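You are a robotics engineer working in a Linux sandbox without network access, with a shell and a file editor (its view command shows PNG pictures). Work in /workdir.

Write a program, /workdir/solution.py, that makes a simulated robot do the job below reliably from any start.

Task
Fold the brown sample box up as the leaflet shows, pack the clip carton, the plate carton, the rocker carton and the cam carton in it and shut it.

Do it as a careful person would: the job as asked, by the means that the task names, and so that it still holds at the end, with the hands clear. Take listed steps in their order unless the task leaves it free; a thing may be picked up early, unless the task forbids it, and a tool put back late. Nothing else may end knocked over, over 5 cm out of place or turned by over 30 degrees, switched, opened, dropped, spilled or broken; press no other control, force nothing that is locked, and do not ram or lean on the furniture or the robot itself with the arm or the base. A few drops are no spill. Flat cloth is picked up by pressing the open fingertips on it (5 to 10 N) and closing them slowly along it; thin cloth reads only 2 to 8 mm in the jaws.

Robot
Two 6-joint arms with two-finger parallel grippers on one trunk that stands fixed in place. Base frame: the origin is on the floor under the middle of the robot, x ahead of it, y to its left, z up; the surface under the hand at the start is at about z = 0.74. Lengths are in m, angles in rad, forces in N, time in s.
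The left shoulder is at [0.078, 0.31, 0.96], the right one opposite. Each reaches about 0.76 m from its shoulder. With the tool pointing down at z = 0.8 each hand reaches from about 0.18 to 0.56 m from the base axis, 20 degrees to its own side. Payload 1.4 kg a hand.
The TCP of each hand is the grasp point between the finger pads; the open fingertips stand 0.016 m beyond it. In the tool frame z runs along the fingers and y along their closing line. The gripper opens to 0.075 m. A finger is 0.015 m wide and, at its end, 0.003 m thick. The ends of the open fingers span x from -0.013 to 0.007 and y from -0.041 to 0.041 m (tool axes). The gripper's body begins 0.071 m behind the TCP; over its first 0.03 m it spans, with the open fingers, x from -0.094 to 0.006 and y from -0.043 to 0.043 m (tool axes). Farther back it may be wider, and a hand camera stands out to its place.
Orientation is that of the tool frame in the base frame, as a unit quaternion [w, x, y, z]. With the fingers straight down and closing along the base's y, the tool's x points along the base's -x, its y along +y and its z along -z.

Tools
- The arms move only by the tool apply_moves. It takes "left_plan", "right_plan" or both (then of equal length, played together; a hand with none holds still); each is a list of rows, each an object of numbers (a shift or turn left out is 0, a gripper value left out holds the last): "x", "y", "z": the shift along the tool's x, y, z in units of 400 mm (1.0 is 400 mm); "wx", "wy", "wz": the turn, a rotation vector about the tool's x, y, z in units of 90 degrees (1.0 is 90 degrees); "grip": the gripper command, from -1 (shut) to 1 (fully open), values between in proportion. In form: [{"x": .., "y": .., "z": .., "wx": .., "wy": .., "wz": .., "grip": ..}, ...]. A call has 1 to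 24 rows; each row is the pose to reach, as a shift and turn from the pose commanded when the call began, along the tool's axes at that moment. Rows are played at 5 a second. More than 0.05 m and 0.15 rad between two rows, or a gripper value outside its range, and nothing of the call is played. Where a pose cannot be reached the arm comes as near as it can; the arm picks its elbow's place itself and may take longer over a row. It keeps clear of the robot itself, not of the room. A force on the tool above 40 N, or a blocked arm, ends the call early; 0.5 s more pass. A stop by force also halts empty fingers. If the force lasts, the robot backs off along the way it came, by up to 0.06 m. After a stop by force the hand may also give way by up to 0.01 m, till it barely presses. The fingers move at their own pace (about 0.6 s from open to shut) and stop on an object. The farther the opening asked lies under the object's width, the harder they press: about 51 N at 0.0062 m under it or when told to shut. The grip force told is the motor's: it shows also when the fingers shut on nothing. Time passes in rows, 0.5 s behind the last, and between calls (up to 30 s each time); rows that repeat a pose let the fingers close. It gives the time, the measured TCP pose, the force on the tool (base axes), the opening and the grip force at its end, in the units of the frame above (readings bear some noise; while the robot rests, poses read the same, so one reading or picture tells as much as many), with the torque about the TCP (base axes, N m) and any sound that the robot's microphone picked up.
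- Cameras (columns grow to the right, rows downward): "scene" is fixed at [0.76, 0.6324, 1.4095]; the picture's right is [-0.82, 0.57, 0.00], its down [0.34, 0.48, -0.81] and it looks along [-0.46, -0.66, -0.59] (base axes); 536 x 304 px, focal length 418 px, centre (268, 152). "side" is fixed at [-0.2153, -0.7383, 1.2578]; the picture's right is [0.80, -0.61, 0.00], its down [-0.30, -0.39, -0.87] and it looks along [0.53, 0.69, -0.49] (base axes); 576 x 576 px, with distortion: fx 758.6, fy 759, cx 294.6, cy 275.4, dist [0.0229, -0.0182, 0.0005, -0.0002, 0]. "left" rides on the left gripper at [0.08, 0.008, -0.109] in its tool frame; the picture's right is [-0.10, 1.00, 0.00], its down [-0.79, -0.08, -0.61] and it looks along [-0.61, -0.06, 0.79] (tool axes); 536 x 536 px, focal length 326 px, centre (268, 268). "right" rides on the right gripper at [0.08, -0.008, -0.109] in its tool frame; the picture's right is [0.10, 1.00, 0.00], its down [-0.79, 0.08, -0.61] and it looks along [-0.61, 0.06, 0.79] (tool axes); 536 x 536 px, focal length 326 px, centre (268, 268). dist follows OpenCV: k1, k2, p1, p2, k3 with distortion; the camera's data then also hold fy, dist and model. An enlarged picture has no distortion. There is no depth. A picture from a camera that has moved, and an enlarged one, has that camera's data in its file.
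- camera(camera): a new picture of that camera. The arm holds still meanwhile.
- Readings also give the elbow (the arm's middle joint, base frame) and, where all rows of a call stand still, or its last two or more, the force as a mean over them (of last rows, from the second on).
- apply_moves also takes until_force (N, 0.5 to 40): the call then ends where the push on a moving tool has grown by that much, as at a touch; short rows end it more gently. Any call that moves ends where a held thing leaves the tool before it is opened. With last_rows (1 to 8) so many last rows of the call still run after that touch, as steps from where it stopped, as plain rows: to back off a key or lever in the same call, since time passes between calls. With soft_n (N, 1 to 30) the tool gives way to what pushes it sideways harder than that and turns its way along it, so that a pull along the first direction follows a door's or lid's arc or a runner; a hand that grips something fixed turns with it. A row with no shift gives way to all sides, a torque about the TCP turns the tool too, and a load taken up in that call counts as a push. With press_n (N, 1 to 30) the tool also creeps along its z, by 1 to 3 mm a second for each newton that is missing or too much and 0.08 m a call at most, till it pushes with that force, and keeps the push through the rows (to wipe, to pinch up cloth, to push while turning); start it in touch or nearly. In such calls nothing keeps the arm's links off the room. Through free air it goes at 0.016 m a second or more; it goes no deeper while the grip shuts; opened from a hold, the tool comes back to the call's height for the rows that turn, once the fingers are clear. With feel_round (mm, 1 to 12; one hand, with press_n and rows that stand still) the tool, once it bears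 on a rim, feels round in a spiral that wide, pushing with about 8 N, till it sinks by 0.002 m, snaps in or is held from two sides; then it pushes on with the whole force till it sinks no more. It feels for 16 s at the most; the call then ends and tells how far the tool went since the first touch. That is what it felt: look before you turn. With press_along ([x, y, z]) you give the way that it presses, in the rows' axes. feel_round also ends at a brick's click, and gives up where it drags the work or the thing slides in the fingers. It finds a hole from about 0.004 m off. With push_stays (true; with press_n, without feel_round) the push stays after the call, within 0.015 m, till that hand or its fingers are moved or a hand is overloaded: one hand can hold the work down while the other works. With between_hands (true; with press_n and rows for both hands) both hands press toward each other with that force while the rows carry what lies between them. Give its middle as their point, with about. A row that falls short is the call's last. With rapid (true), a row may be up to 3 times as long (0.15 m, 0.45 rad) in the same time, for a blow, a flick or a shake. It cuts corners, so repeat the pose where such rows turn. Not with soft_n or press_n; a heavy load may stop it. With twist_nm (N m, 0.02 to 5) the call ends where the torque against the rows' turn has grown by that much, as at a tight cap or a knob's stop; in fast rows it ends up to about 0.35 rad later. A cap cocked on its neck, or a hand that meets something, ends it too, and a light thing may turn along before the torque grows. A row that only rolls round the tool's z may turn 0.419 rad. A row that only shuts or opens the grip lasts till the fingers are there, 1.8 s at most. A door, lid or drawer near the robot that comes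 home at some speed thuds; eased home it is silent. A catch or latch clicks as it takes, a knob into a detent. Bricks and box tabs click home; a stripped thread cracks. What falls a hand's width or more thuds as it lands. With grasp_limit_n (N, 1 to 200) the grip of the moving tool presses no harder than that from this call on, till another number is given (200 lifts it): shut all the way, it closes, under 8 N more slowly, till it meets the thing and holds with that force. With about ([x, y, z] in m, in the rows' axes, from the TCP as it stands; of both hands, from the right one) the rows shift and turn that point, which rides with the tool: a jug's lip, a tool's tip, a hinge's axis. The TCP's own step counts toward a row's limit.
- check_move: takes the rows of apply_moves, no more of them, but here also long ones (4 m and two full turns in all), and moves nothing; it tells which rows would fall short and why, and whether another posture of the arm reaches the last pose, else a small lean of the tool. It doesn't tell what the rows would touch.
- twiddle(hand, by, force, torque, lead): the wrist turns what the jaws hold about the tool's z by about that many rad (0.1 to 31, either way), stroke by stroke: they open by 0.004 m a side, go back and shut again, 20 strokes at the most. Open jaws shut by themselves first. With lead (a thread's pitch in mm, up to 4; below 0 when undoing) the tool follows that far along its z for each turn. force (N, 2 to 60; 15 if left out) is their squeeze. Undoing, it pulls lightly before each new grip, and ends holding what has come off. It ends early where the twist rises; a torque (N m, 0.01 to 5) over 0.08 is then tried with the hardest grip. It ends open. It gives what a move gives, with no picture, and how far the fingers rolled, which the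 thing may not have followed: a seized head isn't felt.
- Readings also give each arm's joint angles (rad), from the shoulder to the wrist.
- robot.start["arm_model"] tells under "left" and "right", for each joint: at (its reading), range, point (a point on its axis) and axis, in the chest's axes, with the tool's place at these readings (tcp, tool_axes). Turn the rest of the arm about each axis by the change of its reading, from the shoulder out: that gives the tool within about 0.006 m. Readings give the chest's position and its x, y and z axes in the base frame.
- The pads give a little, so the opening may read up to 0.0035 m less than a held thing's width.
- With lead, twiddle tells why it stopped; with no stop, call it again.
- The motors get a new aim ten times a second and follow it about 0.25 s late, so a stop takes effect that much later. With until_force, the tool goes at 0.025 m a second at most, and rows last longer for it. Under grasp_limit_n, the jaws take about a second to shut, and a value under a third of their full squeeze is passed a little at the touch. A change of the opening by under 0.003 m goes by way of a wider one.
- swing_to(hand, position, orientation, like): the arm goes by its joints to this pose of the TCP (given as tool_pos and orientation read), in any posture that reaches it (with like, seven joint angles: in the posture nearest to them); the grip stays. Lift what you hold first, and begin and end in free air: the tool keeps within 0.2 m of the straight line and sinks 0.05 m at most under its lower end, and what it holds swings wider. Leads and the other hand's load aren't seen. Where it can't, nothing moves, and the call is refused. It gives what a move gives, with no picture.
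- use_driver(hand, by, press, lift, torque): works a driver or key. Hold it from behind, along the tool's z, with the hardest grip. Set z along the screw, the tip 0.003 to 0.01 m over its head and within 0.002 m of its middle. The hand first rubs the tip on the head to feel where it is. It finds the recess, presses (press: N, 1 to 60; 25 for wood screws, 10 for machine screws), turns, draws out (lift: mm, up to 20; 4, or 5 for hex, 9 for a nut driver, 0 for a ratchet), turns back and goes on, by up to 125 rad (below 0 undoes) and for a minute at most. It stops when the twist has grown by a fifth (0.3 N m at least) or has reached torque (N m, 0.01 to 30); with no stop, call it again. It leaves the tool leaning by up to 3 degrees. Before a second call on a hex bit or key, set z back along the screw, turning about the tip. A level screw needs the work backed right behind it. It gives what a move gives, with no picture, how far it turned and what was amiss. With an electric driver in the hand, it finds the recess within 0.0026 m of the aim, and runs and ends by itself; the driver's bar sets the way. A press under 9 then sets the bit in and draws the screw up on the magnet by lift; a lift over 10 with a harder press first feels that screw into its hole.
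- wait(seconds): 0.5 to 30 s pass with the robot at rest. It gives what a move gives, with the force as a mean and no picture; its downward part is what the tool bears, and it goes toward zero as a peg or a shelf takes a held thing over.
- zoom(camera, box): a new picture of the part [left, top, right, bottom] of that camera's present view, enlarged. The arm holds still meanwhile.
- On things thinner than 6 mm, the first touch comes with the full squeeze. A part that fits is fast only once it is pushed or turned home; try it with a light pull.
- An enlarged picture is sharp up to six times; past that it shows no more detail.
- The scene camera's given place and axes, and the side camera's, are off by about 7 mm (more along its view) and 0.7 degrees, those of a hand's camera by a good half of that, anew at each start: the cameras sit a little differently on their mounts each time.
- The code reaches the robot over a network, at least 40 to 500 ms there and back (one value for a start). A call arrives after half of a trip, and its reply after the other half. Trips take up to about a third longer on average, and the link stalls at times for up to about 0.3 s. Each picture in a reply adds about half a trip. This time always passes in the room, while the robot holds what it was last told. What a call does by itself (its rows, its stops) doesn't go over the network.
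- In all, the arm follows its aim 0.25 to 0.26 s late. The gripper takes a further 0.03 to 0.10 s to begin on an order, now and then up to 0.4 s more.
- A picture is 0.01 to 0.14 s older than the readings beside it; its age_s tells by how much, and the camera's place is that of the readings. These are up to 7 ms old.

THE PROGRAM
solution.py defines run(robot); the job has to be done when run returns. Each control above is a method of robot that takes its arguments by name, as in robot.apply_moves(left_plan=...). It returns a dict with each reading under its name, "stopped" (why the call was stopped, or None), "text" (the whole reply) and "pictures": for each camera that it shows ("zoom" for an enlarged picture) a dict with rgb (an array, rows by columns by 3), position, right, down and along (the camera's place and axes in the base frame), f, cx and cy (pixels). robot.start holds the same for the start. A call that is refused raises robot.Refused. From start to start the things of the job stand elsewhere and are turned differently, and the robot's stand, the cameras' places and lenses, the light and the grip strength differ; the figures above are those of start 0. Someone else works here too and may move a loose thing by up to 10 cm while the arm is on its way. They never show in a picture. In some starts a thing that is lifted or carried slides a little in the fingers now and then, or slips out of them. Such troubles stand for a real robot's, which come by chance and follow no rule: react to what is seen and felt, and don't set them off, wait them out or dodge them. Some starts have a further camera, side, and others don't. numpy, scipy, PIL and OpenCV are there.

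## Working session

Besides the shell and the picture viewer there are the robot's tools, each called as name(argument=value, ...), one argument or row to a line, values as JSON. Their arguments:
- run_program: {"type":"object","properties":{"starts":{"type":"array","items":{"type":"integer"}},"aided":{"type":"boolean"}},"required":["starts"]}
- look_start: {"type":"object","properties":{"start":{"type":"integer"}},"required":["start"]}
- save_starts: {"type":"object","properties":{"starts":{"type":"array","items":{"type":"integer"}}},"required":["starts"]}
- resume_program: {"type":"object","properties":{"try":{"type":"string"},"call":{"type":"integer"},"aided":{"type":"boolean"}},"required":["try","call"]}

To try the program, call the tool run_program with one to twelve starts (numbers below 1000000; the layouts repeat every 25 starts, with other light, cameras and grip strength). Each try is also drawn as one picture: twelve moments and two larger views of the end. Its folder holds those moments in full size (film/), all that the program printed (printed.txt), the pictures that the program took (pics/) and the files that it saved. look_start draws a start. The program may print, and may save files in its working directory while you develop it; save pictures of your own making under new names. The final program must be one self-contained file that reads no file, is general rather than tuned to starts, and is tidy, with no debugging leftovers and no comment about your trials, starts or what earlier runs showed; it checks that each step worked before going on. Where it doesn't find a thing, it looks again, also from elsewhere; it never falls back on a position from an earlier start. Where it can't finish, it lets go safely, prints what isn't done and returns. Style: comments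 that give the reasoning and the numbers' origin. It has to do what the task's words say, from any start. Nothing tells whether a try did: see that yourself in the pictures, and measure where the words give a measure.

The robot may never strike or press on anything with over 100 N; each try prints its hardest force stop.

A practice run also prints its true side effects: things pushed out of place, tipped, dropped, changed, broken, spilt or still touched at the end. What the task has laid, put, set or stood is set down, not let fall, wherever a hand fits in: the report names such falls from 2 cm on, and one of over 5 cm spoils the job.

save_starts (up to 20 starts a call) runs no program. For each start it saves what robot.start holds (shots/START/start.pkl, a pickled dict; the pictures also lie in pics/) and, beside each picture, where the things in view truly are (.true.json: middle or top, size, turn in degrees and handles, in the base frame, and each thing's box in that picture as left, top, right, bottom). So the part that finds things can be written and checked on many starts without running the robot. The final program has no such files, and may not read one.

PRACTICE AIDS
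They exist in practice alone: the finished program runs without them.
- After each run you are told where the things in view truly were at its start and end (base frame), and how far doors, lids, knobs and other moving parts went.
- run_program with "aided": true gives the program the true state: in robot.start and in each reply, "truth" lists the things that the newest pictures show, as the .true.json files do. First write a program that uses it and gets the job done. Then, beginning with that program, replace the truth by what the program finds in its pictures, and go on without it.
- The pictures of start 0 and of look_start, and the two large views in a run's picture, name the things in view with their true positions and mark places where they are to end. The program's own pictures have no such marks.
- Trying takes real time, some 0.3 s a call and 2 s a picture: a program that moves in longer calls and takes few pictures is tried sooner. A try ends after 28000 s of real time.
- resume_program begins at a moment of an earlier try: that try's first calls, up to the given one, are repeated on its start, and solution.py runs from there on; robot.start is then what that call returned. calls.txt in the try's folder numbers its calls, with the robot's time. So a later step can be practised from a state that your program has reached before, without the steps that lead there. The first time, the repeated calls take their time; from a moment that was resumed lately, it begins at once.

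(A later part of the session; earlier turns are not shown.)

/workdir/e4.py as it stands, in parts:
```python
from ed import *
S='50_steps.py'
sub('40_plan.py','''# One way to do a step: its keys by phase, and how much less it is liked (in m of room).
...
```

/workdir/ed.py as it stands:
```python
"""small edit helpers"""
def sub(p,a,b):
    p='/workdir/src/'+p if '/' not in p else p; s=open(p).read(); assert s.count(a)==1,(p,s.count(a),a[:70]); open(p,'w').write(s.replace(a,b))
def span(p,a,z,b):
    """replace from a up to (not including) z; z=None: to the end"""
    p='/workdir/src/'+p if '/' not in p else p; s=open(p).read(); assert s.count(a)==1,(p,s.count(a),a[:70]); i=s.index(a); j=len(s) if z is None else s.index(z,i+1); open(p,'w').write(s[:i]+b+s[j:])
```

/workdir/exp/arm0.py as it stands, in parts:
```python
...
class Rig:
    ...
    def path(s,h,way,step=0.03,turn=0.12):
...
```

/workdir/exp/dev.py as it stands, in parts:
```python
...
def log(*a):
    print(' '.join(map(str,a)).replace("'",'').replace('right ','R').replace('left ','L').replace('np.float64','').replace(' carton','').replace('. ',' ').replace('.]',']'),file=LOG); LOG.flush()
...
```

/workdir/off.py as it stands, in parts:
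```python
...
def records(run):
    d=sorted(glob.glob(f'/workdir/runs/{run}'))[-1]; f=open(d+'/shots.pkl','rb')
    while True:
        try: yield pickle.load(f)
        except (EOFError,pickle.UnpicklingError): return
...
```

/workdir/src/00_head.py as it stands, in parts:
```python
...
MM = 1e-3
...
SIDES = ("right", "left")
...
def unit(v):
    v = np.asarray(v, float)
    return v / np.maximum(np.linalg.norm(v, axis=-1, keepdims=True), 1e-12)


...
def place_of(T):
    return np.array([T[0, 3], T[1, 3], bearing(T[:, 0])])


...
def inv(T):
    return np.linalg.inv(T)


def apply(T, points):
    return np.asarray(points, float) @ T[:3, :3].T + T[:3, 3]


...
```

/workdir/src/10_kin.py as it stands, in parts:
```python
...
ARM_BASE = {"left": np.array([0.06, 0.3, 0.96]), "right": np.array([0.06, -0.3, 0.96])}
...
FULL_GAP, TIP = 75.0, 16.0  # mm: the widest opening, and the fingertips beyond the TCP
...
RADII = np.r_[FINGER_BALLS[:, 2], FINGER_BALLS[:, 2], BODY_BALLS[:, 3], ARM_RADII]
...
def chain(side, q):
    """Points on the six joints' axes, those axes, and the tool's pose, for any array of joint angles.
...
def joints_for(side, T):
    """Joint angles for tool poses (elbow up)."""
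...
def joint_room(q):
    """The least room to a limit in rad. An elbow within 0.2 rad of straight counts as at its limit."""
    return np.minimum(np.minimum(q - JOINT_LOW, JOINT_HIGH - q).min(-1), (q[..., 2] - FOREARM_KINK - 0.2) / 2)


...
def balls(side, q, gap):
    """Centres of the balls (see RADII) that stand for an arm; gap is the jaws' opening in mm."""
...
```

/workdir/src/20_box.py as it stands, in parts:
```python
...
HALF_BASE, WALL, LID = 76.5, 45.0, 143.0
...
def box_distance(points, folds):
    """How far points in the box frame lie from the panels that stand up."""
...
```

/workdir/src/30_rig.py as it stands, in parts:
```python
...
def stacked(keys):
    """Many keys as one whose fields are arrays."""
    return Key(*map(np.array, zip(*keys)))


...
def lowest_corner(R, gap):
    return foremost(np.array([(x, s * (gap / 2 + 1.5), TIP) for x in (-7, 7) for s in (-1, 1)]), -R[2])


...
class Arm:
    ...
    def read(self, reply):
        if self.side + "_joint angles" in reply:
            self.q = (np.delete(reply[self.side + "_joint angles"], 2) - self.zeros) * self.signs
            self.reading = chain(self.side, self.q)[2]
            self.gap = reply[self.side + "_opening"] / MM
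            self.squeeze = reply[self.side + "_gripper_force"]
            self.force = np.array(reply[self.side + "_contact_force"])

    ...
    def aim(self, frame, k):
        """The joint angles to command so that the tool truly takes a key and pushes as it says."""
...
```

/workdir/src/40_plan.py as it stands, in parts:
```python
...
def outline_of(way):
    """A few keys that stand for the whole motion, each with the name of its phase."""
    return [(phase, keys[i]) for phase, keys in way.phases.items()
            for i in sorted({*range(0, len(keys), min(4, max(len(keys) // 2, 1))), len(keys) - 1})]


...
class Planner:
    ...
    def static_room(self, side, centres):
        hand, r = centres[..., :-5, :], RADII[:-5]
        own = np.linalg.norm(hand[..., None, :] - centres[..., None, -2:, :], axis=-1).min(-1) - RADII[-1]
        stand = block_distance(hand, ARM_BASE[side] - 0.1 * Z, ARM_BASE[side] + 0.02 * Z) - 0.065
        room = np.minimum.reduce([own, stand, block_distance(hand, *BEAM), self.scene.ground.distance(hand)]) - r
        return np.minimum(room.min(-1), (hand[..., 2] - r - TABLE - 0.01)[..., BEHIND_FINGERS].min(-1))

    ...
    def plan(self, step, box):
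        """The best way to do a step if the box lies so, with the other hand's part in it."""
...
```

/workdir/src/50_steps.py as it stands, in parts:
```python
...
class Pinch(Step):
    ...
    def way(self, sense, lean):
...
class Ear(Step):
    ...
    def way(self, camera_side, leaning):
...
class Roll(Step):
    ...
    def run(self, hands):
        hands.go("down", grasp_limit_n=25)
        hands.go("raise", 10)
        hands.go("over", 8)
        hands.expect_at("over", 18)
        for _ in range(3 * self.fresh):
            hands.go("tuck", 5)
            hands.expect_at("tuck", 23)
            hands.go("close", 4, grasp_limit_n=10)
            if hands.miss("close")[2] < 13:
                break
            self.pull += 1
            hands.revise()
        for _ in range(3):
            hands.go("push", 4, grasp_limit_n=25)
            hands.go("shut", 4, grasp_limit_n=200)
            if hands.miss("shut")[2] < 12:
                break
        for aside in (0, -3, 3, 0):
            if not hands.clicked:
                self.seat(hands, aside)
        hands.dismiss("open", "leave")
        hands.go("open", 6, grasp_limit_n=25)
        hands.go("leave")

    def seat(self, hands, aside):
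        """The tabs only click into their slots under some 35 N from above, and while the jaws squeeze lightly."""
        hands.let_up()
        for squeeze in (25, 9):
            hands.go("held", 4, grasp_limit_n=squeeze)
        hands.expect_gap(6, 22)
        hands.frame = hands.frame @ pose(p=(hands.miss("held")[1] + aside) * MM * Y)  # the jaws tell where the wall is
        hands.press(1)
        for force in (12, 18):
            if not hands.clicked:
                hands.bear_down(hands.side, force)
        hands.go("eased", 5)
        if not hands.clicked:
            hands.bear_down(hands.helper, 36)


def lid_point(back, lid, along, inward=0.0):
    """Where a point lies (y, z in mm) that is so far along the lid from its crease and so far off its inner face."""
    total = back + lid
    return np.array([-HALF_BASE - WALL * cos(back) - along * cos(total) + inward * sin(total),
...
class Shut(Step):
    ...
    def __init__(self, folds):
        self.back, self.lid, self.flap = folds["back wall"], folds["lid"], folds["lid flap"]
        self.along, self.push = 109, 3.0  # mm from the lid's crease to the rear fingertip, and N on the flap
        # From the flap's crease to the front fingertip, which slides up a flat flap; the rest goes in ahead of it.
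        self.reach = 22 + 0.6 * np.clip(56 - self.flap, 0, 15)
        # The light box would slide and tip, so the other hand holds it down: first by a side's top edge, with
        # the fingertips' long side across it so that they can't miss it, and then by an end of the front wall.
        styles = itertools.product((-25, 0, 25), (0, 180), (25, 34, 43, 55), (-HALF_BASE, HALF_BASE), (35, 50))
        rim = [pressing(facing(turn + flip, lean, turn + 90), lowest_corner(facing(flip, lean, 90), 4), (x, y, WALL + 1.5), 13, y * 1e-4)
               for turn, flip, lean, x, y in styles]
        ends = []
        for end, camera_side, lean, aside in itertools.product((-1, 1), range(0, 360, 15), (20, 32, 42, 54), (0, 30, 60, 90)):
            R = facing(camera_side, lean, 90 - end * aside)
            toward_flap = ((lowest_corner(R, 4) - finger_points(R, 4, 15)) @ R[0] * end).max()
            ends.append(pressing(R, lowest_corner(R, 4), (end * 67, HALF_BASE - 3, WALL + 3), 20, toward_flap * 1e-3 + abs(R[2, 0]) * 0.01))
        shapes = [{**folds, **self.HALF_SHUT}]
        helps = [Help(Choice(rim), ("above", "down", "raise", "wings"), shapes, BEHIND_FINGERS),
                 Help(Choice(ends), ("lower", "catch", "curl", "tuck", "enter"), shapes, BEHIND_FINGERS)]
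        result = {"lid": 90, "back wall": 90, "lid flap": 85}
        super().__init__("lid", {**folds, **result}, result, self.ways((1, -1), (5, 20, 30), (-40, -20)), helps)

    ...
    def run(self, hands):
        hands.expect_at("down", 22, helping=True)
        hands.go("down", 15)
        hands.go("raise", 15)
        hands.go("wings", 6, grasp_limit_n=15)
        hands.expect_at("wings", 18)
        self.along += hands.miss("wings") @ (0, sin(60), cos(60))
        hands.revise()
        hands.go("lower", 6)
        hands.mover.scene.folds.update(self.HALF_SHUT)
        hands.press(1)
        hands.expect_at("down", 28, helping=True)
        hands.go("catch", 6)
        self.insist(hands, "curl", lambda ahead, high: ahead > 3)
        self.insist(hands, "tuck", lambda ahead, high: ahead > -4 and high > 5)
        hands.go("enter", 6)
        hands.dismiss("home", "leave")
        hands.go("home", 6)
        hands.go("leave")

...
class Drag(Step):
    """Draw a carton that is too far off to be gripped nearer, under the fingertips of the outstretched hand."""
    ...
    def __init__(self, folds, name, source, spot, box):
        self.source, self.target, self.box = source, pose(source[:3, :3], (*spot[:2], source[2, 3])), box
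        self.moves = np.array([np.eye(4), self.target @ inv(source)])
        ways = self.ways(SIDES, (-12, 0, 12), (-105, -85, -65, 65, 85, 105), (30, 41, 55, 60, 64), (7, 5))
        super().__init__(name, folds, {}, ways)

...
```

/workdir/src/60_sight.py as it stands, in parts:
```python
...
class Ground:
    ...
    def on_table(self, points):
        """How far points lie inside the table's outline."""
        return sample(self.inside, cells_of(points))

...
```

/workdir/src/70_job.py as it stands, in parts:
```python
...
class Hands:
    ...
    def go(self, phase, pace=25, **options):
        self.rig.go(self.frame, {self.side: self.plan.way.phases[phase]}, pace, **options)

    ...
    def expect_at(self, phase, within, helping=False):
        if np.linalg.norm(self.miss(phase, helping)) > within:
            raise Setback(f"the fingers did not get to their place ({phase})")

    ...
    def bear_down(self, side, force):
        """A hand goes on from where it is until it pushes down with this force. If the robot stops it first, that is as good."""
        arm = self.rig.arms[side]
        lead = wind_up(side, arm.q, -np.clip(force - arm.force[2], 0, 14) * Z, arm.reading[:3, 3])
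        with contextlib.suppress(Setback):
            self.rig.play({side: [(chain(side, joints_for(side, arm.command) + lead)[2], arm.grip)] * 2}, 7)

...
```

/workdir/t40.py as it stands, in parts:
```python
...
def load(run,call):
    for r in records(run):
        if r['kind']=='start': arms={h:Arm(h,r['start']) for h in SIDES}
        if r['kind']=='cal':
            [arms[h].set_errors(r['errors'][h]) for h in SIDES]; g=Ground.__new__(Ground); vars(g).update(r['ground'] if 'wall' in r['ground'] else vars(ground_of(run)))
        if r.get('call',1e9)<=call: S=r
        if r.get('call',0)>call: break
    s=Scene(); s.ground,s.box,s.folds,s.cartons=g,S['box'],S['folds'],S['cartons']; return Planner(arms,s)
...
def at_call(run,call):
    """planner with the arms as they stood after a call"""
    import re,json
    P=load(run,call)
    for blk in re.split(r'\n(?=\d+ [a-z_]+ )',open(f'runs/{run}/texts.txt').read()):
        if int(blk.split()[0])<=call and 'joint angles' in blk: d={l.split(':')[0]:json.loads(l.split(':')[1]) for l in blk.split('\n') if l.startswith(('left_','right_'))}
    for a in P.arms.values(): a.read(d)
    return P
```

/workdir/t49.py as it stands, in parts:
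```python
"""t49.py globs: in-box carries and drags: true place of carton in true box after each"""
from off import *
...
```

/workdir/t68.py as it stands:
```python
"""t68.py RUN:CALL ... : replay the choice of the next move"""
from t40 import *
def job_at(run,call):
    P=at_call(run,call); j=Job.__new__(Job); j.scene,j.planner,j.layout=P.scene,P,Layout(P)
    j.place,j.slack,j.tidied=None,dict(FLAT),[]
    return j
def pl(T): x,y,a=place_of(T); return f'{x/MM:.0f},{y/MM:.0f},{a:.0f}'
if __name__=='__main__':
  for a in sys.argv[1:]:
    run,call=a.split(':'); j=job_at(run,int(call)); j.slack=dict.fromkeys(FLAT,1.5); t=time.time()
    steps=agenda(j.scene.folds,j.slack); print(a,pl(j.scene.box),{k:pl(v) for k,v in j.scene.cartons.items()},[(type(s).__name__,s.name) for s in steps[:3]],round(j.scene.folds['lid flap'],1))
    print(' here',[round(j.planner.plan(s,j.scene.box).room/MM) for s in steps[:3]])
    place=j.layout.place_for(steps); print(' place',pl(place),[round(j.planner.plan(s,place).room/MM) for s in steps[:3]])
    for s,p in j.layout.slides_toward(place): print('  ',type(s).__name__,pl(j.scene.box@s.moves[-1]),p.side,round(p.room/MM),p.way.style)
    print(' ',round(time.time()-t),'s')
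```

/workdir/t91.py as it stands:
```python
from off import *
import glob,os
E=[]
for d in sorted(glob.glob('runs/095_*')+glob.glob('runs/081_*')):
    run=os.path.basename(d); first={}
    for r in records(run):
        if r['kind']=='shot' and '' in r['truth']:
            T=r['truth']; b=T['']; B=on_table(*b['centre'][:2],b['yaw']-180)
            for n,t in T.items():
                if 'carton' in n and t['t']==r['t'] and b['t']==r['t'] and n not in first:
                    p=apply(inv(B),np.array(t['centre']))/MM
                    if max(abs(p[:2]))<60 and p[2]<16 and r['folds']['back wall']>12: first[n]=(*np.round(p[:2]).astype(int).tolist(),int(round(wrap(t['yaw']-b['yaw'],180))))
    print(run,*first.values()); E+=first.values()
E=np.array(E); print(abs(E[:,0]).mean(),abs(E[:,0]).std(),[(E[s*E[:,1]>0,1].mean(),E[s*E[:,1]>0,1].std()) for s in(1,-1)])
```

```bash
cd /workdir && cat > t100.py <<'EOF'
from t68 import *
for call in (876,910,940):
    j=job_at('100_start454',call); s=j.scene; n='clip carton'; c=s.cartons[n]; here=inv(s.box)@c
    print(call,pl(s.box),pl(c),[round(np.linalg.norm((c[:3,3]-b)[:2]),3) for b in ARM_BASE.values()])
    for d in (0.03,0.06,0.12):
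      for side in SIDES:
        spot=c[:3,3]+d*unit((ARM_BASE[side]-c[:3,3])*(1,1,0)); st=Drag(s.folds,n,here,apply(inv(s.box),spot),s.box); p=j.planner.plan(st,s.box)
        print('  ',d,side,round(p.room/MM,1),p.way and p.way.style,end='')
      print()
j=job_at('100_start454',876); s=j.scene; c=s.cartons[n]; here=inv(s.box)@c; side='right'; arm=j.planner.arms[side]
spot=c[:3,3]+.06*unit((ARM_BASE[side]-c[:3,3])*(1,1,0)); st=Drag(s.folds,n,here,apply(inv(s.box),spot),s.box)
print(arm.errors[0])
rows=[]
for w in st.choice.ways:
    if w.style[0]!=side: continue
    K=stacked([k for _,k in outline_of(w)]); q=joints_for(side,s.box@K.T); a=arm.aim(s.box,K)
    r=np.r_[.2*joint_room(q-arm.errors[0]),.2*joint_room(a),j.planner.static_room(side,balls(side,q,K.gap))]
    rows.append((np.nan_to_num(r,nan=-9).min(),w.style,np.round(r/MM),q[1].round(2)))
for r in sorted(rows,key=lambda r:-r[0])[:8]: print(r[1:])
EOF
python3 t100.py; cat src/10_kin.py | sed -n 1,75p
```

```text
876 402,-61,-20 752,-40,-7 [np.float64(0.771), np.float64(0.739)]
   0.03 right -1000.0 None   0.03 left -1000.0 None
   0.06 right -1000.0 None   0.06 left -1000.0 None
   0.12 right -1000.0 None   0.12 left -1000.0 None
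910 337,-93,1 752,-40,-7 [np.float64(0.771), np.float64(0.739)]
   0.03 right -1000.0 None   0.03 left -1000.0 None
   0.06 right -1000.0 None   0.06 left -1000.0 None
   0.12 right -1000.0 None   0.12 left -1000.0 None
940 260,-240,10 750,-38,-6 [np.float64(0.768), np.float64(0.738)]
   0.03 right -1000.0 None   0.03 left -1000.0 None
   0.06 right -1000.0 None   0.06 left -1000.0 None
   0.12 right -1000.0 None   0.12 left -1000.0 None
[ 0.001  0.009 -0.002  0.006  0.013 -0.071]
(('right', -12, -65, 60, 7), array([25., 20., 24., 23., 47., 21.]), array([ 0.34,  1.47,  0.64, -0.01,  0.16,  1.23]))
(('right', -12, -65, 60, 5), array([25., 20., 24., 22., 47., 21.]), array([ 0.34,  1.47,  0.64, -0.01,  0.16,  1.23]))
(('right', 0, 85, 60, 7), array([26., 19., 26., 23., 52., 17.]), array([ 0.44,  1.51,  0.62, -0.04,  0.07, -1.44]))
(('right', 0, 85, 60, 5), array([26., 19., 26., 22., 52., 17.]), array([ 0.44,  1.51,  0.62, -0.04,  0.07, -1.44]))
(('right', -12, -65, 64, 7), array([39., 34., 39., 38., 45., 16.]), array([ 0.34,  1.44,  0.78, -0.18,  0.17,  1.22]))
(('right', -12, -65, 64, 5), array([39., 34., 39., 36., 45., 16.]), array([ 0.34,  1.44,  0.78, -0.18,  0.17,  1.22]))
(('right', 0, 85, 64, 7), array([38., 30., 39., 35., 48., 10.]), array([ 0.44,  1.49,  0.74, -0.2 ,  0.07, -1.45]))
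(('right', 0, 85, 64, 5), array([38., 30., 39., 34., 48., 10.]), array([ 0.44,  1.49,  0.74, -0.2 ,  0.07, -1.45]))
# ---------------------------------------------------------------- the arms' geometry

# Link sizes, worked out from robot.start["arm_model"]; both arms are built alike.
SHOULDER_OUT, UPPER_ARM, WRIST_LINK = 0.02, 0.264, 0.074
FOREARM, FOREARM_KINK = math.hypot(0.245, 0.06), math.atan2(0.06, 0.245)
WRIST_TO_TCP = np.array([0.044, 0.0, 0.1663])
ARM_BASE = {"left": np.array([0.06, 0.3, 0.96]), "right": np.array([0.06, -0.3, 0.96])}
JOINT_LOW = np.array([-2.583, -1.536, 0.035, -1.536, -1.536, -2.059])
JOINT_HIGH = np.array([2.583, 2.059, 3.054, 1.536, 1.536, 2.059])
STIFFNESS = np.array([80.0, 80.0, 80.0, 10.0, 10.0, 10.0])  # N m per rad that a joint is pushed off its aim
FULL_GAP, TIP = 75.0, 16.0  # mm: the widest opening, and the fingertips beyond the TCP

# The hand as balls, in mm of the tool frame. A finger is a triangular plate: its edge on the camera's
# side (+x) is straight, the other one slopes, and it thickens on the outside. Rows: x, z, radius.
FINGER_BALLS = np.array([(6, 14, 2), (-7, 14, 2), (5, 0, 3), (-19, 0, 3), (3, -15, 5), (-13, -16, 5), (-30, -17, 5),
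                         (0, -31, 8), (-21, -33, 8), (-43, -36, 8), (-4, -56, 15), (-30, -56, 15), (-56, -58, 14),
                         (-82, -66, 13)]) * MM
# Rows: x, y, z, radius. The rail plate, the motor with its plug, the knuckle, the camera and its stalk.
BODY_BALLS = np.array([(-14, 24, -80, 25), (-14, -24, -80, 25), (-74, 24, -80, 25), (-74, -24, -80, 25),
                       (-44, 0, -105, 34), (-44, 0, -138, 34), (-85, 0, -108, 18), (-44, 0, -170, 45),
                       (83, 0, -125, 25), (45, 0, -130, 15), (10, 0, -136, 15)]) * MM
# The wrist with its outstanding motor, the forearm, the elbow and the upper arm.
ARM_RADII = np.array([42, 42, 50, 42, 40, 42, 48, 55, 42, 42]) * MM
RADII = np.r_[FINGER_BALLS[:, 2], FINGER_BALLS[:, 2], BODY_BALLS[:, 3], ARM_RADII]
FINGERS, BEHIND_FINGERS, ALL_BALLS = slice(0, 2 * len(FINGER_BALLS)), slice(2 * len(FINGER_BALLS), None), slice(None)


def dot(a, b):
    return (a * b).sum(-1)


def chain(side, q):
    """Points on the six joints' axes, those axes, and the tool's pose, for any array of joint angles.

    The joints are counted the same way for both arms: yaw, shoulder, elbow, wrist pitch,
    wrist sideways (0 is straight) and roll.
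    """
    yaw, lift, bend, wrist_pitch, sideways, roll = np.moveaxis(q, -1, 0)[..., None]
    out, across = np.cos(yaw) * X + np.sin(yaw) * Y, np.cos(yaw) * Y - np.sin(yaw) * X

    def lean(angle):
        return np.sin(angle) * out + np.cos(angle) * Z

    shoulder = ARM_BASE[side] + SHOULDER_OUT * out
    elbow = shoulder + UPPER_ARM * lean(lift)
    wrist = elbow + FOREARM * lean(lift + bend - FOREARM_KINK)
    pitch = lift + bend + wrist_pitch
    link, x0 = lean(pitch), lean(pitch + math.pi / 2)
    knuckle = wrist + WRIST_LINK * link
    z = np.cos(sideways) * link - np.sin(sideways) * across
    y0 = np.cos(sideways) * across + np.sin(sideways) * link
    R = np.stack([np.cos(roll) * x0 + np.sin(roll) * y0, np.cos(roll) * y0 - np.sin(roll) * x0, z], -1)
    points = np.stack([shoulder - SHOULDER_OUT * out, shoulder, elbow, wrist, knuckle, knuckle], -2)
    axes = np.stack([Z + 0 * z, across, across, across, x0, z], -2)
    return points, axes, pose(R, knuckle + R @ WRIST_TO_TCP)


def joints_for(side, T):
    """Joint angles for tool poses (elbow up)."""
    R = T[..., :3, :3]
    knuckle = T[..., :3, 3] - R @ WRIST_TO_TCP - ARM_BASE[side]
    out = unit(knuckle * (1, 1, 0))
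    across, z = np.cross(Z, out), R[..., 2]
    sideways = np.arcsin(np.clip(-dot(z, across), -1, 1))
    pitch = np.arctan2(dot(z, out), z[..., 2]) % (2 * math.pi)
    x0 = np.cos(pitch)[..., None] * out - np.sin(pitch)[..., None] * Z
    roll = np.arctan2(-dot(R[..., 1], x0), dot(R[..., 0], x0))
    r = dot(knuckle, out) - SHOULDER_OUT - WRIST_LINK * np.sin(pitch)
    h = knuckle[..., 2] - WRIST_LINK * np.cos(pitch)
    bend = np.arccos(np.clip((r * r + h * h - UPPER_ARM ** 2 - FOREARM ** 2) / (2 * UPPER_ARM * FOREARM), -1, 1))
    lift = np.arctan2(r, h) - np.arctan2(FOREARM * np.sin(bend), UPPER_ARM + FOREARM * np.cos(bend))
    bend = bend + FOREARM_KINK
    return np.stack([np.arctan2(out[..., 1], out[..., 0]), lift, bend, pitch - lift - bend, sideways, roll], -1)
```

```bash
cd /workdir && cat > t100.py <<'EOF'
from t68 import *
n='clip carton'
j=job_at('100_start454',940); s=j.scene; c=s.cartons[n]; here=inv(s.box)@c; side='right'; arm=j.planner.arms[side]
spot=c[:3,3]+.06*unit((ARM_BASE[side]-c[:3,3])*(1,1,0)); st=Drag(s.folds,n,here,apply(inv(s.box),spot),s.box)
print(c.round(3))
for w in st.choice.ways:
    if w.style not in(('right',-12,-65,60,7),('right',0,85,60,7),('right',-12,-65,64,5)): continue
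    K=stacked([k for _,k in outline_of(w)])
    for F in s.box@st.moves:
        T=F@K.T; q=joints_for(side,T); a=arm.aim(F,K); C=balls(side,q,K.gap)
        print(w.style,T[:,:3,3].round(3).tolist(),.2*joint_room(a),j.planner.static_room(side,C),(0.05+0.004*np.linalg.norm(K.force,axis=-1).max()-np.linalg.norm((chain(side,a)[2]-T)[:,:3,3],axis=-1)),(box_distance(apply(inv(s.box),C),s.folds)-RADII).min())
EOF
python3 t100.py; head -3 runs/100_start454/log.txt | cut -c1-200; grep "^box" runs/100_start454/log.txt
```

```text
[[ 0.995  0.105  0.     0.75 ]
 [-0.105  0.995  0.    -0.038]
 [ 0.     0.     1.     0.74 ]
 [ 0.     0.     0.     1.   ]]
('right', -12, -65, 60, 7) [[0.74, -0.044, 0.825], [0.74, -0.044, 0.773]] [0.025 0.025] [0.049 0.021] [ 0.075 -0.023] 0.14525247217035575
('right', -12, -65, 60, 7) [[0.684, -0.065, 0.825], [0.684, -0.065, 0.773]] [0.088 0.09 ] [0.053 0.021] [ 0.076 -0.013] 0.1619868088875614
('right', -12, -65, 64, 5) [[0.739, -0.044, 0.824], [0.739, -0.044, 0.772]] [0.04  0.037] [0.045 0.016] [ 0.068 -0.004] 0.14974970215392464
('right', -12, -65, 64, 5) [[0.683, -0.065, 0.824], [0.683, -0.065, 0.772]] [0.095 0.095] [0.053 0.016] [0.068 0.004] 0.14531338158744794
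('right', 0, 85, 60, 7) [[0.738, -0.039, 0.823], [0.738, -0.039, 0.771]] [0.027 0.024] [0.054 0.017] [ 0.071 -0.028] 0.13479376804091825
('right', 0, 85, 60, 7) [[0.682, -0.06, 0.823], [0.682, -0.06, 0.771]] [0.089 0.089] [0.068 0.017] [ 0.072 -0.018] 0.14398461671089957
box 410,-87,-25 {clip: 747,-41,-14, plate: 608,14,-48, rocker: 615,-89,154, cam: 655,162,-21}
#89 Carry plate r9 cam -113 lean 45>-113 x135 | to 330,-500,-45
    above: err -1,1,3 gap 74/74 sq 0 F -4,-4,1 
box 410,-87,-25 {clip: 747,-41,-14, plate: 608,14,-48, rocker: 615,-89,154, cam: 655,162,-21}
```

```bash
cd /workdir && grep -B40 "^#947" runs/100_start456/log.txt | grep -E "^#|=>" | cut -c1-140; grep -h "Shut lid" runs/100_*/log.txt runs/095_*/log.txt runs/081_*/log.txt runs/078_*/log.txt runs/077_*/log.txt | awk '{print $(NF-1)}' | cut -d'>' -f1 | sort | uniq -c | tr '\n' ' '; echo; for d in runs/100_* runs/095_* runs/081_* runs/078_*; do n=$(grep -c "Shut lid" $d/log.txt); [ $n -gt 0 ] && echo "${d: -3} n$n $(grep -m1 'Shut lid' $d/log.txt | cut -d' ' -f4- | sed 's/cam //g; s/lean //g')"; done; cat t70.py | head -20
```

```text
  => 441,-12,19 {} 
#870 Carry cam l10 cam 115 lean 15>115 x22 | to 483,65,20
  => 482,65,20 {} 
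#894 Carry clip l26 cam 163 lean 0>-180 x-71 | to 420,175,0
  => 421,176,-2 {} 
#910 Carry clip l45 cam 158 lean 30>158 x5 | to 502,10,20
  => 500,6,20 {Rback ear: 97} 
#947 Shut lid r14 cam 160 lean 48>-132 x-20 | cam 180 lean 55>90 x76 cam -76 lean 54>60 x72 
      1 32      17 42      46 54 
450 n1 r12 160 48>-132 x-20 | 155 55>65 x81 141 54>60 x76 
451 n1 r9 160 48>-132 x-20 | 180 55>90 x76 -82 42>60 x70 
452 n1 r16 173 28>-137 x-14 | 155 43>65 x80 141 54>60 x76 
453 n1 r29 169 36>-149 x-20 | 155 55>65 x81 141 54>60 x76 
455 n1 r17 160 48>-132 x-20 | 155 55>65 x81 150 54>60 x72 
456 n4 r14 160 48>-132 x-20 | 180 55>90 x76 -76 54>60 x72 
457 n1 r30 160 48>-132 x-20 | 155 55>65 x81 141 54>60 x76 
458 n1 r18 160 48>-132 x-20 | 155 55>65 x81 141 54>60 x76 
459 n1 r4 173 28>-137 x-14 | -155 55>115 x-81 -131 54>120 x-75 
460 n1 r9 167 44>-120 x-14 | 180 55>90 x76 141 54>60 x76 
461 n1 r11 167 44>-120 x-14 | -155 55>115 x-81 -141 54>120 x-76 
462 n1 r25 160 48>-132 x-20 | 180 55>90 x76 139 42>60 x75 
463 n1 r19 167 44>-120 x-14 | 155 55>65 x81 141 54>60 x76 
464 n1 r14 160 48>-132 x-20 | 180 55>90 x76 -82 42>60 x70 
465 n1 r14 177 40>-98 x-4 | -155 55>115 x-81 -131 54>120 x-75 
466 n1 r9 169 36>-149 x-20 | 180 55>90 x76 -82 42>60 x70 
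467 n2 r17 177 40>-98 x-4 | -155 55>115 x-81 -150 54>90 x-70 
468 n1 r17 169 36>-149 x-20 | 180 55>90 x76 -82 42>60 x70 
469 n1 r21 160 48>-132 x-20 | 180 55>90 x76 141 54>60 x76 
470 n3 r12 173 28>-137 x-14 | 180 55>90 x76 -60 54>60 x74 
471 n1 r21 160 48>-132 x-20 | 155 55>65 x81 141 54>60 x76 
472 n1 r10 169 36>-149 x-20 | 180 55>90 x76 -82 42>60 x70 
473 n1 r23 160 48>-132 x-20 | 155 55>65 x81 141 54>60 x76 
437 n1 r24 160 48>-132 x-20 | 180 55>90 x76 139 42>60 x75 
440 n1 r12 177 40>-98 x-4 | -155 55>115 x-81 -131 54>120 x-75 
441 n1 r12 169 36>-149 x-20 | 180 55>90 x76 -82 42>60 x70 
442 n1 r22 160 48>-132 x-20 | 155 55>65 x81 141 54>60 x76 
443 n1 r8 178 21>-104 x-4 | 180 55>90 x76 -150 54>90 x-70 
444 n1 r13 160 48>-132 x-20 | 180 55>90 x76 -82 42>60 x70 
445 n1 r11 173 28>-137 x-14 | 180 55>90 x76 -76 54>60 x72 
447 n1 r11 169 36>-149 x-20 | 180 55>90 x76 -82 42>60 x70 
448 n4 r17 167 44>-120 x-14 | 155 55>65 x81 141 54>60 x76 
449 n1 r13 173 28>-137 x-14 | -155 55>115 x-81 -131 54>120 x-75 
263 n1 r17 160 48>-132 x-20 | 155 43>65 x80 139 42>60 x75 
267 n1 r21 160 48>-132 x-20 | 155 55>65 x81 150 54>60 x72 
269 n1 r12 173 28>-137 x-14 | 180 55>90 x76 -131 54>120 x-75 
270 n1 r11 173 28>-137 x-14 | 180 55>90 x76 -76 54>60 x72 
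272 n1 r12 169 36>-149 x-20 | 180 55>90 x76 -82 42>60 x70 
275 n1 r13 167 44>-120 x-14 | 155 55>65 x81 141 54>60 x76 
276 n1 r11 160 48>-132 x-20 | 180 55>90 x76 -82 42>60 x70 
277 n1 r15 169 36>-149 x-20 | 155 34>65 x79 137 32>60 x73 
280 n1 r23 160 48>-132 x-20 | 155 43>65 x80 141 54>60 x76 
284 n1 r12 173 28>-137 x-14 | -155 55>115 x-81 -131 54>120 x-75 
298 n1 r9 173 28>-137 x-14 | 155 43>65 x80 141 54>60 x76 
exec(open('off.py').read())
run=sys.argv[1]; calls=[int(a) for a in sys.argv[2:]]
ims=[]
for r in records(run):
    if r.get('call') in calls and 'pic' in r:
        im=r['pic']['rgb'][:380,:,::-1].copy(); cv2.putText(im,str(r['call']),(3,370),0,.8,(255,255,255),2); ims.append(im)
sheet(ims,min(len(ims),3),400 if len(ims)>3 else None)
```

```bash
cd /workdir && cat > t101.py <<'EOF'
"""t101.py RUN lo hi: fingertips of both hands in the box frame, per call"""
from t40 import *
import re,json
run,lo,hi=sys.argv[1],int(sys.argv[2]),int(sys.argv[3]); P=load(run,lo); Bi=inv(P.scene.box)
print(np.round(place_of(P.scene.box)*(1e3,1e3,1)))
for blk in re.split(r'\n(?=\d+ [a-z_]+ )',open(f'runs/{run}/texts.txt').read()):
    n=int(blk.split()[0])
    if lo<=n<=hi and 'joint angles' in blk:
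        d={l.split(':')[0]:json.loads(l.split(':')[1]) for l in blk.split('\n') if l.startswith(('left_','right_'))}; s=f'{n} {blk.split()[1][:5]}'
        for a in P.arms.values():
            a.read(d); s+=f' | {np.round(apply(Bi@a.pose,np.array((0,0,TIP))*MM)/MM).astype(int).tolist()} g{a.gap:.0f} F{np.round(Bi[:3,:3]@a.force).astype(int).tolist()}'
        print(s.replace(', ',','))
for r in records(run):
    if r['kind']=='shot' and lo<=r['call']<=hi and r['truth']['']['t']==r['t']:
        b=r['truth']['']; print(r['call'],'true box',np.round(place_of(Bi@on_table(*b['centre'][:2],b['yaw']-180))*(1e3,1e3,1)),end='; ')
EOF
python3 t101.py 100_start456 947 984; python3 t101.py 100_start456 990 1030
```

```text
[461.  30.  19.]
948 apply | [-46,-189,202] g45 F[-2,0,-1] | [-42,14,352] g4 F[0,-1,0]
949 swing | [-46,-189,202] g45 F[1,-1,1] | [80,76,90] g4 F[4,-1,0]
950 wait | [-46,-188,202] g45 F[-1,0,0] | [78,76,89] g4 F[0,1,0]
952 apply | [-46,-188,202] g45 F[-2,0,0] | [74,49,61] g4 F[-2,2,0]
953 apply | [-46,-188,202] g45 F[-1,0,0] | [77,50,44] g3 F[0,0,12]
954 swing | [-21,-259,149] g45 F[2,-2,0] | [77,50,44] g3 F[-1,1,12]
955 apply | [-23,-258,146] g75 F[1,0,1] | [77,51,44] g3 F[0,-1,12]
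956 apply | [13,-219,78] g75 F[-1,0,0] | [77,51,44] g3 F[-1,0,11]
957 apply | [10,10,158] g75 F[3,0,2] | [77,51,44] g3 F[2,0,12]
958 apply | [3,60,105] g75 F[-6,-5,0] | [77,51,44] g3 F[0,0,12]
959 apply | [3,61,100] g75 F[2,0,-1] | [77,51,44] g3 F[0,0,12]
960 apply | [2,62,100] g75 F[2,1,1] | [78,74,82] g4 F[1,-1,-2]
961 swing | [2,62,100] g75 F[2,1,2] | [78,92,91] g4 F[-7,-1,1]
962 apply | [2,62,100] g75 F[0,0,0] | [67,70,67] g4 F[2,0,0]
963 apply | [2,62,100] g75 F[2,1,0] | [59,92,2] g3 F[-2,-2,15]
964 apply | [3,61,100] g75 F[-1,1,0] | [59,92,3] g3 F[-2,-1,15]
965 apply | [3,61,100] g75 F[0,-1,0] | [59,91,6] g4 F[2,0,-1]
966 apply | [3,61,100] g75 F[0,0,0] | [59,91,6] g4 F[-1,0,1]
967 apply | [1,62,152] g75 F[-1,-1,-1] | [59,91,6] g4 F[0,-1,0]
968 apply | [1,62,152] g75 F[0,-1,-1] | [58,91,7] g12 F[0,0,2]
969 apply | [1,63,153] g75 F[0,0,-1] | [56,92,105] g12 F[0,-1,-1]
970 swing | [-59,17,269] g75 F[3,1,1] | [56,91,105] g12 F[-4,1,0]
971 swing | [-109,-33,294] g75 F[-1,-1,-1] | [56,91,106] g12 F[1,-1,-1]
972 wait | [-110,-33,293] g75 F[2,2,2] | [56,91,106] g12 F[0,1,0]
974 swing | [-227,-95,203] g75 F[3,1,1] | [57,91,106] g12 F[0,0,-1]
975 swing | [-227,-95,203] g75 F[2,0,2] | [-38,158,308] g12 F[2,-1,2]
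976 wait | [-227,-95,203] g75 F[2,0,1] | [-38,158,308] g12 F[1,-1,0]
978 swing | [-218,-218,204] g75 F[-2,1,-1] | [-39,157,308] g12 F[0,1,0]
979 swing | [-219,-218,204] g75 F[0,0,0] | [-43,17,352] g12 F[1,-3,2]
980 wait | [-219,-218,204] g75 F[1,0,0] | [-43,16,352] g12 F[0,1,0]
982 swing | [-219,-218,204] g75 F[1,0,0] | [-58,-16,307] g12 F[3,-3,3]
983 wait | [-219,-218,204] g75 F[0,1,-1] | [-58,-16,307] g12 F[1,-2,2]
947 true box [-0. -1. -0.]; 951 true box [-0. -1. -0.]; 973 true box [-1.  0. -1.]; 977 true box [-1.  0. -1.]; 981 true box [-1.  0. -1.]; 984 true box [-1.  0. -1.]; [459.  27.  18.]
991 apply | [-212,-220,203] g75 F[2,1,-1] | [-39,16,352] g6 F[2,-3,3]
992 swing | [-212,-220,203] g75 F[1,0,-1] | [79,75,91] g6 F[2,0,0]
993 wait | [-212,-220,203] g75 F[1,1,0] | [79,76,89] g6 F[0,1,1]
995 apply | [-212,-220,204] g75 F[2,0,0] | [74,49,60] g6 F[-2,2,1]
996 apply | [-212,-220,204] g75 F[1,0,0] | [78,51,45] g5 F[-2,1,14]
997 apply | [-212,-219,204] g4 F[1,1,0] | [78,51,45] g5 F[-2,0,11]
998 swing | [4,-146,94] g4 F[3,0,0] | [78,51,45] g5 F[-2,0,13]
999 apply | [6,-125,54] g4 F[1,0,0] | [78,51,45] g5 F[-1,0,12]
1000 apply | [3,-69,58] g4 F[4,-2,1] | [78,51,45] g5 F[-1,-1,12]
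1001 apply | [-2,44,116] g75 F[3,0,-1] | [78,51,43] g3 F[-2,0,12]
1002 apply | [1,53,98] g75 F[-4,-1,1] | [78,51,43] g3 F[0,0,12]
1003 apply | [0,54,98] g75 F[-2,-1,0] | [77,74,83] g4 F[2,-1,-1]
1004 swing | [1,53,98] g75 F[-3,-2,1] | [77,92,91] g4 F[-7,1,0]
1005 apply | [1,53,98] g75 F[-2,0,0] | [68,70,67] g4 F[1,1,0]
1006 apply | [1,54,99] g75 F[-2,-2,0] | [66,74,45] g3 F[-4,0,22]
1007 apply | [5,49,90] g58 F[0,1,1] | [66,72,46] g3 F[0,-1,19]
1008 apply | [4,34,84] g56 F[5,6,2] | [65,73,45] g3 F[1,2,19]
1009 apply | [15,40,80] g55 F[-3,-1,8] | [69,73,45] g3 F[1,0,19]
1010 apply | [18,39,77] g56 F[-3,1,5] | [70,73,46] g3 F[0,1,18]
1011 apply | [5,24,68] g55 F[-3,0,6] | [71,73,46] g3 F[0,0,18]
1012 apply | [3,44,62] g68 F[3,3,3] | [71,72,46] g3 F[-1,-1,19]
1013 apply | [3,44,61] g68 F[1,0,4] | [78,91,86] g4 F[-2,-1,0]
1014 apply | [2,44,56] g56 F[-1,0,6] | [78,91,86] g4 F[1,-1,0]
1015 apply | [5,-9,207] g75 F[-1,-1,-1] | [78,91,86] g4 F[0,1,-1]
1016 swing | [-106,-32,293] g75 F[-1,-1,-1] | [78,92,86] g4 F[-5,1,0]
1017 wait | [-107,-31,293] g75 F[2,1,2] | [78,91,87] g4 F[-1,1,0]
1019 swing | [-222,-97,203] g75 F[-1,0,-1] | [78,91,87] g4 F[0,0,0]
1020 swing | [-223,-97,201] g75 F[1,0,0] | [-39,160,307] g4 F[2,-2,3]
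1021 wait | [-223,-97,201] g75 F[1,0,0] | [-39,159,307] g4 F[0,0,0]
1023 swing | [-211,-219,204] g75 F[1,0,1] | [-40,159,307] g4 F[-1,1,-3]
1024 swing | [-211,-220,204] g75 F[2,-1,-1] | [-78,-13,248] g4 F[0,-1,0]
1025 wait | [-211,-220,204] g75 F[2,0,0] | [-78,-12,245] g4 F[1,1,1]
1027 swing | [-211,-219,204] g75 F[1,-1,0] | [-17,-75,316] g4 F[-2,6,-4]
1028 wait | [-212,-220,204] g75 F[1,0,0] | [-17,-75,317] g4 F[-1,3,-2]
1030 swing | [-211,-220,204] g75 F[0,0,0] | [-39,13,356] g4 F[2,-3,3]
990 true box [ 2.  3. -0.]; 994 true box [ 2.  3. -0.]; 1018 true box [ 20. -12.  13.]; 1022 true box [ 20. -12.  13.]; 1026 true box [ 20. -12.  13.]; 1029 true box [ 20. -12.  13.]; 
```

```bash
cd /workdir && cat > t102.py <<'EOF'
from t40 import *
import re,json
from multiprocessing import Pool
def one(d):
    run=os.path.basename(d); out=[]
    if not os.path.exists(d+'/log.txt'): return out
    B={int(b.split()[0]):b for b in re.split(r'\n(?=\d+ [a-z_]+ )',open(d+'/texts.txt').read()) if b.strip()}
    for m in re.finditer(r'#(\d+) Shut lid (\w).*(cam \S+ lean \S+ x\S+) \n',open(d+'/log.txt').read()):
        lo=int(m[1]); P=load(run,lo); Bi=inv(P.scene.box); a=P.arms['left' if m[2]=='r' else 'right']; L=[]
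        for n in range(lo+1,lo+40):
            if 'joint angles' in B.get(n,''):
                a.read({l.split(':')[0]:json.loads(l.split(':')[1]) for l in B[n].split('\n') if l.startswith(('left_','right_'))}); T=Bi@a.pose
                c=apply(T,lowest_corner(T[:3,:3],4)*MM)/MM; L.append(np.r_[abs(c[0]),c[1:],a.force[2],abs(T[2,0]),abs(T[1,0])])
        L=np.array(L); ev=[i for i in range(1,len(L)) if 52<L[i-1,2]<72 and L[i,2]<50 and L[i-1,1]>62]
        if ev: i=ev[0]; out.append((m[3],run[-3:],*L[i-1,:3],*L[i]))
    return out
E=sum(Pool(8).map(one,sorted(sum((glob.glob(f'runs/{n}_*') for n in('100','095','081','078','077')),[]))),[])
for s in sorted({e[0] for e in E}):
    A=np.array([e[2:] for e in E if e[0]==s]); ok=A[:,5]>35
    print(s,len(A),'off',(~ok).sum(),'before',A[:,:3].mean(0).round(0),'after',A[ok,3:].mean(0).round(1),'y',np.sort(A[:,4]).round(0)[[0,-1]])
EOF
python3 t102.py 2>&1 | sed -E 's/ +/ /g' | tail -22
```

```text
cam -131 lean 54>120 x-75 8 off 1 before [69. 74. 59.] after [71.6 77.1 40.4 19.4 0.4 0.7] y [76. 81.]
cam -141 lean 54>120 x-76 2 off 0 before [70. 75. 59.] after [71.4 77.7 42.2 21. 0.2 0.6] y [76. 79.]
cam -150 lean 54>90 x-70 2 off 0 before [66. 74. 61.] after [67.2 77. 40.6 20. 0.6 0.4] y [77. 77.]
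cam -60 lean 54>60 x74 3 off 0 before [69. 75. 60.] after [68.7 77.6 41.3 19.1 0.6 0.7] y [76. 79.]
cam -76 lean 54>60 x72 4 off 1 before [68. 74. 60.] after [67.6 78.9 40.3 20.7 0.7 0.7] y [77. 97.]
cam -82 lean 42>60 x70 12 off 0 before [69. 75. 61.] after [68.4 78. 41.2 18.4 0.6 0.8] y [77. 80.]
cam 129 lean 54>30 x73 1 off 0 before [69. 73. 60.] after [70.3 74.8 43.2 19.7 0.2 0.8] y [75. 75.]
cam 137 lean 32>60 x73 1 off 0 before [69. 75. 59.] after [69.9 77.3 41.7 18.3 0.1 0.7] y [77. 77.]
cam 139 lean 42>60 x75 5 off 0 before [68. 74. 61.] after [69.9 76.4 44.2 18.6 0.2 0.7] y [76. 77.]
cam 141 lean 54>60 x76 21 off 0 before [69. 74. 61.] after [69.6 76.8 40.7 18.4 0.2 0.6] y [75. 78.]
cam 150 lean 54>60 x72 3 off 0 before [68. 74. 61.] after [69. 76.3 42.1 18.2 0. 0.5] y [76. 77.]
```

```bash
cd /workdir && cat > e_tmp.py <<'EOF'
from ed import *
sub('50_steps.py','(end * 67, HALF_BASE - 3, WALL + 3)','(end * 67, HALF_BASE - 6, WALL + 3)')
sub('50_steps.py','hands.expect_at("wings", 18)','hands.expect_at("wings", 18 if self.lid < 25 else 25)')
sub('50_steps.py','(30, 41, 55, 60, 64), (7, 5))','(30, 41, 55, 60, 64), (7, 5, 3.5))')
sub('50_steps.py','''        for aside in (0, -3, 3, 0):
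            if not hands.clicked:
                self.seat(hands, aside)
''','''        for aside in (0, -3, 3, 0):
            self.seat(hands, aside)
            if hands.clicked:
                break
''')
sub('50_steps.py','''        """The tabs only click into their slots under some 35 N from above, and while the jaws squeeze lightly."""
''','''        """The tabs click into their slots under some 35 N from above while the jaws squeeze lightly, and go home as these ease."""
''')
sub('50_steps.py','''        hands.go("eased", 5)
        if not hands.clicked:
''','''        try:
            hands.go("eased", 5)
        except Setback:  # the pressing arm can count as blocked, which takes its push off
            hands.go("eased", 5)
            for force in (14, 26):
                hands.bear_down(hands.helper, force)
        if not hands.clicked:
''')
EOF
python3 e_tmp.py; cat > t103.py <<'EOF'
import re,glob,numpy as np
A=[]
for d in sorted(glob.glob('runs/100_*')+glob.glob('runs/095_*')+glob.glob('runs/081_*')):
    L=open(d+'/log.txt').read()
    for m in re.finditer(r'#(\d+) Pinch (.*?) ([rl])\d+ cam.*\n((?:  .*\n)+)',L):
        p=re.search(r'press: err (\S+) gap \S+ sq \d+ F (\S+)',m[4]); g=re.search(r'grip: err (\S+) gap \S+ sq \d+ F (\S+)',m[4]); s=re.search(r'SETBACK (\w+) stopped in row (\d+)',m[4])
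        F=lambda x:np.array(x[2].split(','),float) if x else np.full(3,np.nan)
        A.append((m[2],m[3],F(p),F(g),s and s[1]))
        if s: print(d[-3:],m[2],m[3],s[1],s[2],p and p[2],end=' | ')
print()
for k in sorted({a[:2] for a in A}):
    B=[a for a in A if a[:2]==k]; n=lambda i:np.array([np.linalg.norm(b[i]) for b in B])
    print(k,len(B),sum(bool(b[4]) for b in B),np.nanpercentile(n(2),(10,50,90)).round(),np.nanpercentile(n(3),(10,50,90)).round())
EOF
python3 t103.py; grep -A12 "Carry plate" runs/100_start450/log.txt | grep -B8 SETBACK | cut -c1-120 | sed -E 's/ +/ /g'; grep -A12 "Carry clip" runs/100_start457/log.txt | grep -B7 -A2 SETBACK | cut -c1-120| sed -E 's/ +/ /g'; sed -i "s#glob.glob('runs/095_\*')+glob.glob('runs/081_\*')#glob.glob('runs/'+sys.argv[1]+'_*')#" t91.py; python3 t91.py 100 | cut -c10-
```

```text
439 Lside r fold 17 0,2,22 | 439 Llid wing r grip 3 -1,-1,21 | 441 Rlid wing r grip 1 2,1,23 | 444 Lside r lift 6 -1,0,21 | 444 Rlid wing r grip 4 0,1,21 | 444 Rlid wing r grip 4 1,0,21 | 444 Rlid wing r grip 4 1,0,21 | 445 Rlid wing r grip 2 0,0,22 | 445 Llid wing r grip 2 -1,-1,20 | 462 Rside l grip 3 1,-1,22 | 462 Rlid wing r grip 1 0,1,22 | 463 Lside r fold 18 -1,-1,20 | 465 Rlid wing r open 2 0,0,18 | 468 Rside r fold 17 1,-2,21 | 468 Rlid wing r grip 1 1,-1,22 | 470 Rlid wing r grip 2 0,-3,20 | 470 Rlid wing r grip 2 -1,-1,20 | 470 Rlid wing r grip 3 -1,-1,20 | 470 Rlid wing r grip 4 -1,-2,20 | 470 Llid wing r grip 2 -4,-5,20 | 451 Rside r fold 1 0,1,18 | 451 Rlid wing r grip 2 -1,0,21 | 453 Rlid wing r grip 2 1,-1,23 | 453 Rlid wing r grip 2 1,0,21 | 455 Lside r fold 10 -1,1,21 | 455 Rlid wing r grip 3 0,0,18 | 456 Rside r lift 6 -1,-1,21 | 457 Lside r lift 6 1,1,22 | 457 Rlid wing r grip 3 -2,1,21 | 458 Rside r grip 3 0,0,20 | 459 Rlid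 wing r grip 4 2,0,22 | 459 Rlid wing r grip 3 1,0,20 | 460 Rlid wing r grip 3 -1,-1,20 | 460 Rlid wing r grip 1 0,0,19 | 460 Rlid wing r grip 4 0,-1,20 | 460 Rlid wing r grip 2 -1,-1,19 | 460 Llid wing r grip 2 2,3,19 | 461 Lside r fold 18 0,1,20 | 
('Llid wing', 'r') 151 4 [19. 21. 22.] [19. 20. 22.]
('Lside', 'l') 18 0 [19. 21. 22.] [20. 21. 22.]
('Lside', 'r') 173 6 [19. 20. 22.] [18. 20. 22.]
('Rlid wing', 'r') 166 23 [19. 20. 22.] [18. 20. 21.]
('Rside', 'l') 17 1 [19. 20. 21.] [19. 20. 21.]
('Rside', 'r') 198 4 [19. 20. 22.] [18. 20. 22.]
('inner wall', 'l') 72 0 [18. 20. 21.] [18. 20. 21.]
('inner wall', 'r') 27 0 [19. 20. 22.] [19. 20. 22.]
('lid flap', 'l') 3 0 [19. 20. 20.] [20. 20. 20.]
('lid flap', 'r') 103 0 [19. 20. 22.] [18. 20. 21.]
 above: err 0,-2,2 gap 62/62 sq 0 F 0,-1,0 
 down: err 1,-3,2 gap 62/62 sq 0 F 1,0,1 
 grip: err 0,-2,1 gap 41/42 sq 24 F 0,-1,1 
 lift: err -1,2,-3 gap 41/42 sq 24 F -1,4,-1 
 near: err -2,0,1 gap 41/42 sq 22 F 3,3,-2 
 lower: err -1,1,17 gap 41/42 sq 22 F -4,-2,5 
 over: err -1,-2,-6 gap 41/42 sq 22 F 1,2,-2 
 grip: err 1,-2,8 gap 41/42 sq 22 F -2,2,11 
 SETBACK grip the fingers did not get to their place (lower)
--
#809 Carry clip r34 cam -118 lean 30>-118 x176 | to 379,-179,26
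 above: err -1,-1,-6 gap 75/74 sq 0 F 9,4,-1 
 down: err 0,2,5 gap 75/74 sq 0 F 1,0,0 
 grip: err -1,2,2 gap 53/54 sq 23 F 2,0,0 
 NOTE stopped in row 5 (Rhand): the held thing Lthe tool; the commanded pose is now the measured one
 lift: err 1,2,2 gap 0/54 sq 47 F 6,2,1 
 SETBACK lift the clip is not in the jaws
 look 2: [0.0, 0.0] [0.6 0.7 0.1] []
 => 362,191,-2 {} 
450 (-32, -32, 2) (33, -33, 0) (-31, 27, 0) (35, 26, 0)
451 (29, 23, 1) (36, -32, 0) (-29, -34, -1) (-31, 24, 0)
452 (31, 26, 0) (27, -35, 1) (-29, -33, 1) (-34, 25, -2)
453 (-29, -31, -1) (33, -34, 0) (35, 23, 1) (-30, 25, 0)
454 (-32, 25, -1) (28, 23, -1) (-33, -33, 0)
455 (29, 24, 1) (-32, -34, 0) (32, -33, 0) (-34, 26, 0)
456 (-31, 27, 0) (-33, -32, 0) (33, 27, 0) (30, -33, 0)
457 (30, 22, 0) (27, -34, 0) (-31, -33, 0) (-33, 26, 0)
458 (24, 27, 0) (27, -29, 0) (-34, 25, 1) (-28, -35, 1)
459 (-31, -34, 1) (28, 24, 0) (31, -33, -1) (-34, 27, 0)
460 (31, -34, -1) (30, 23, -1) (-32, -34, 0) (-30, 24, -2)
461 (-30, 25, 1) (33, -33, -1) (-33, -32, 0) (32, 24, -1)
78723404 2.4443095471967076 [(np.float64(24.916666666666668), np.float64(1.4976833963009524)), (np.float64(-33.04347826086956), np.float64(1.301446047573545))]
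```

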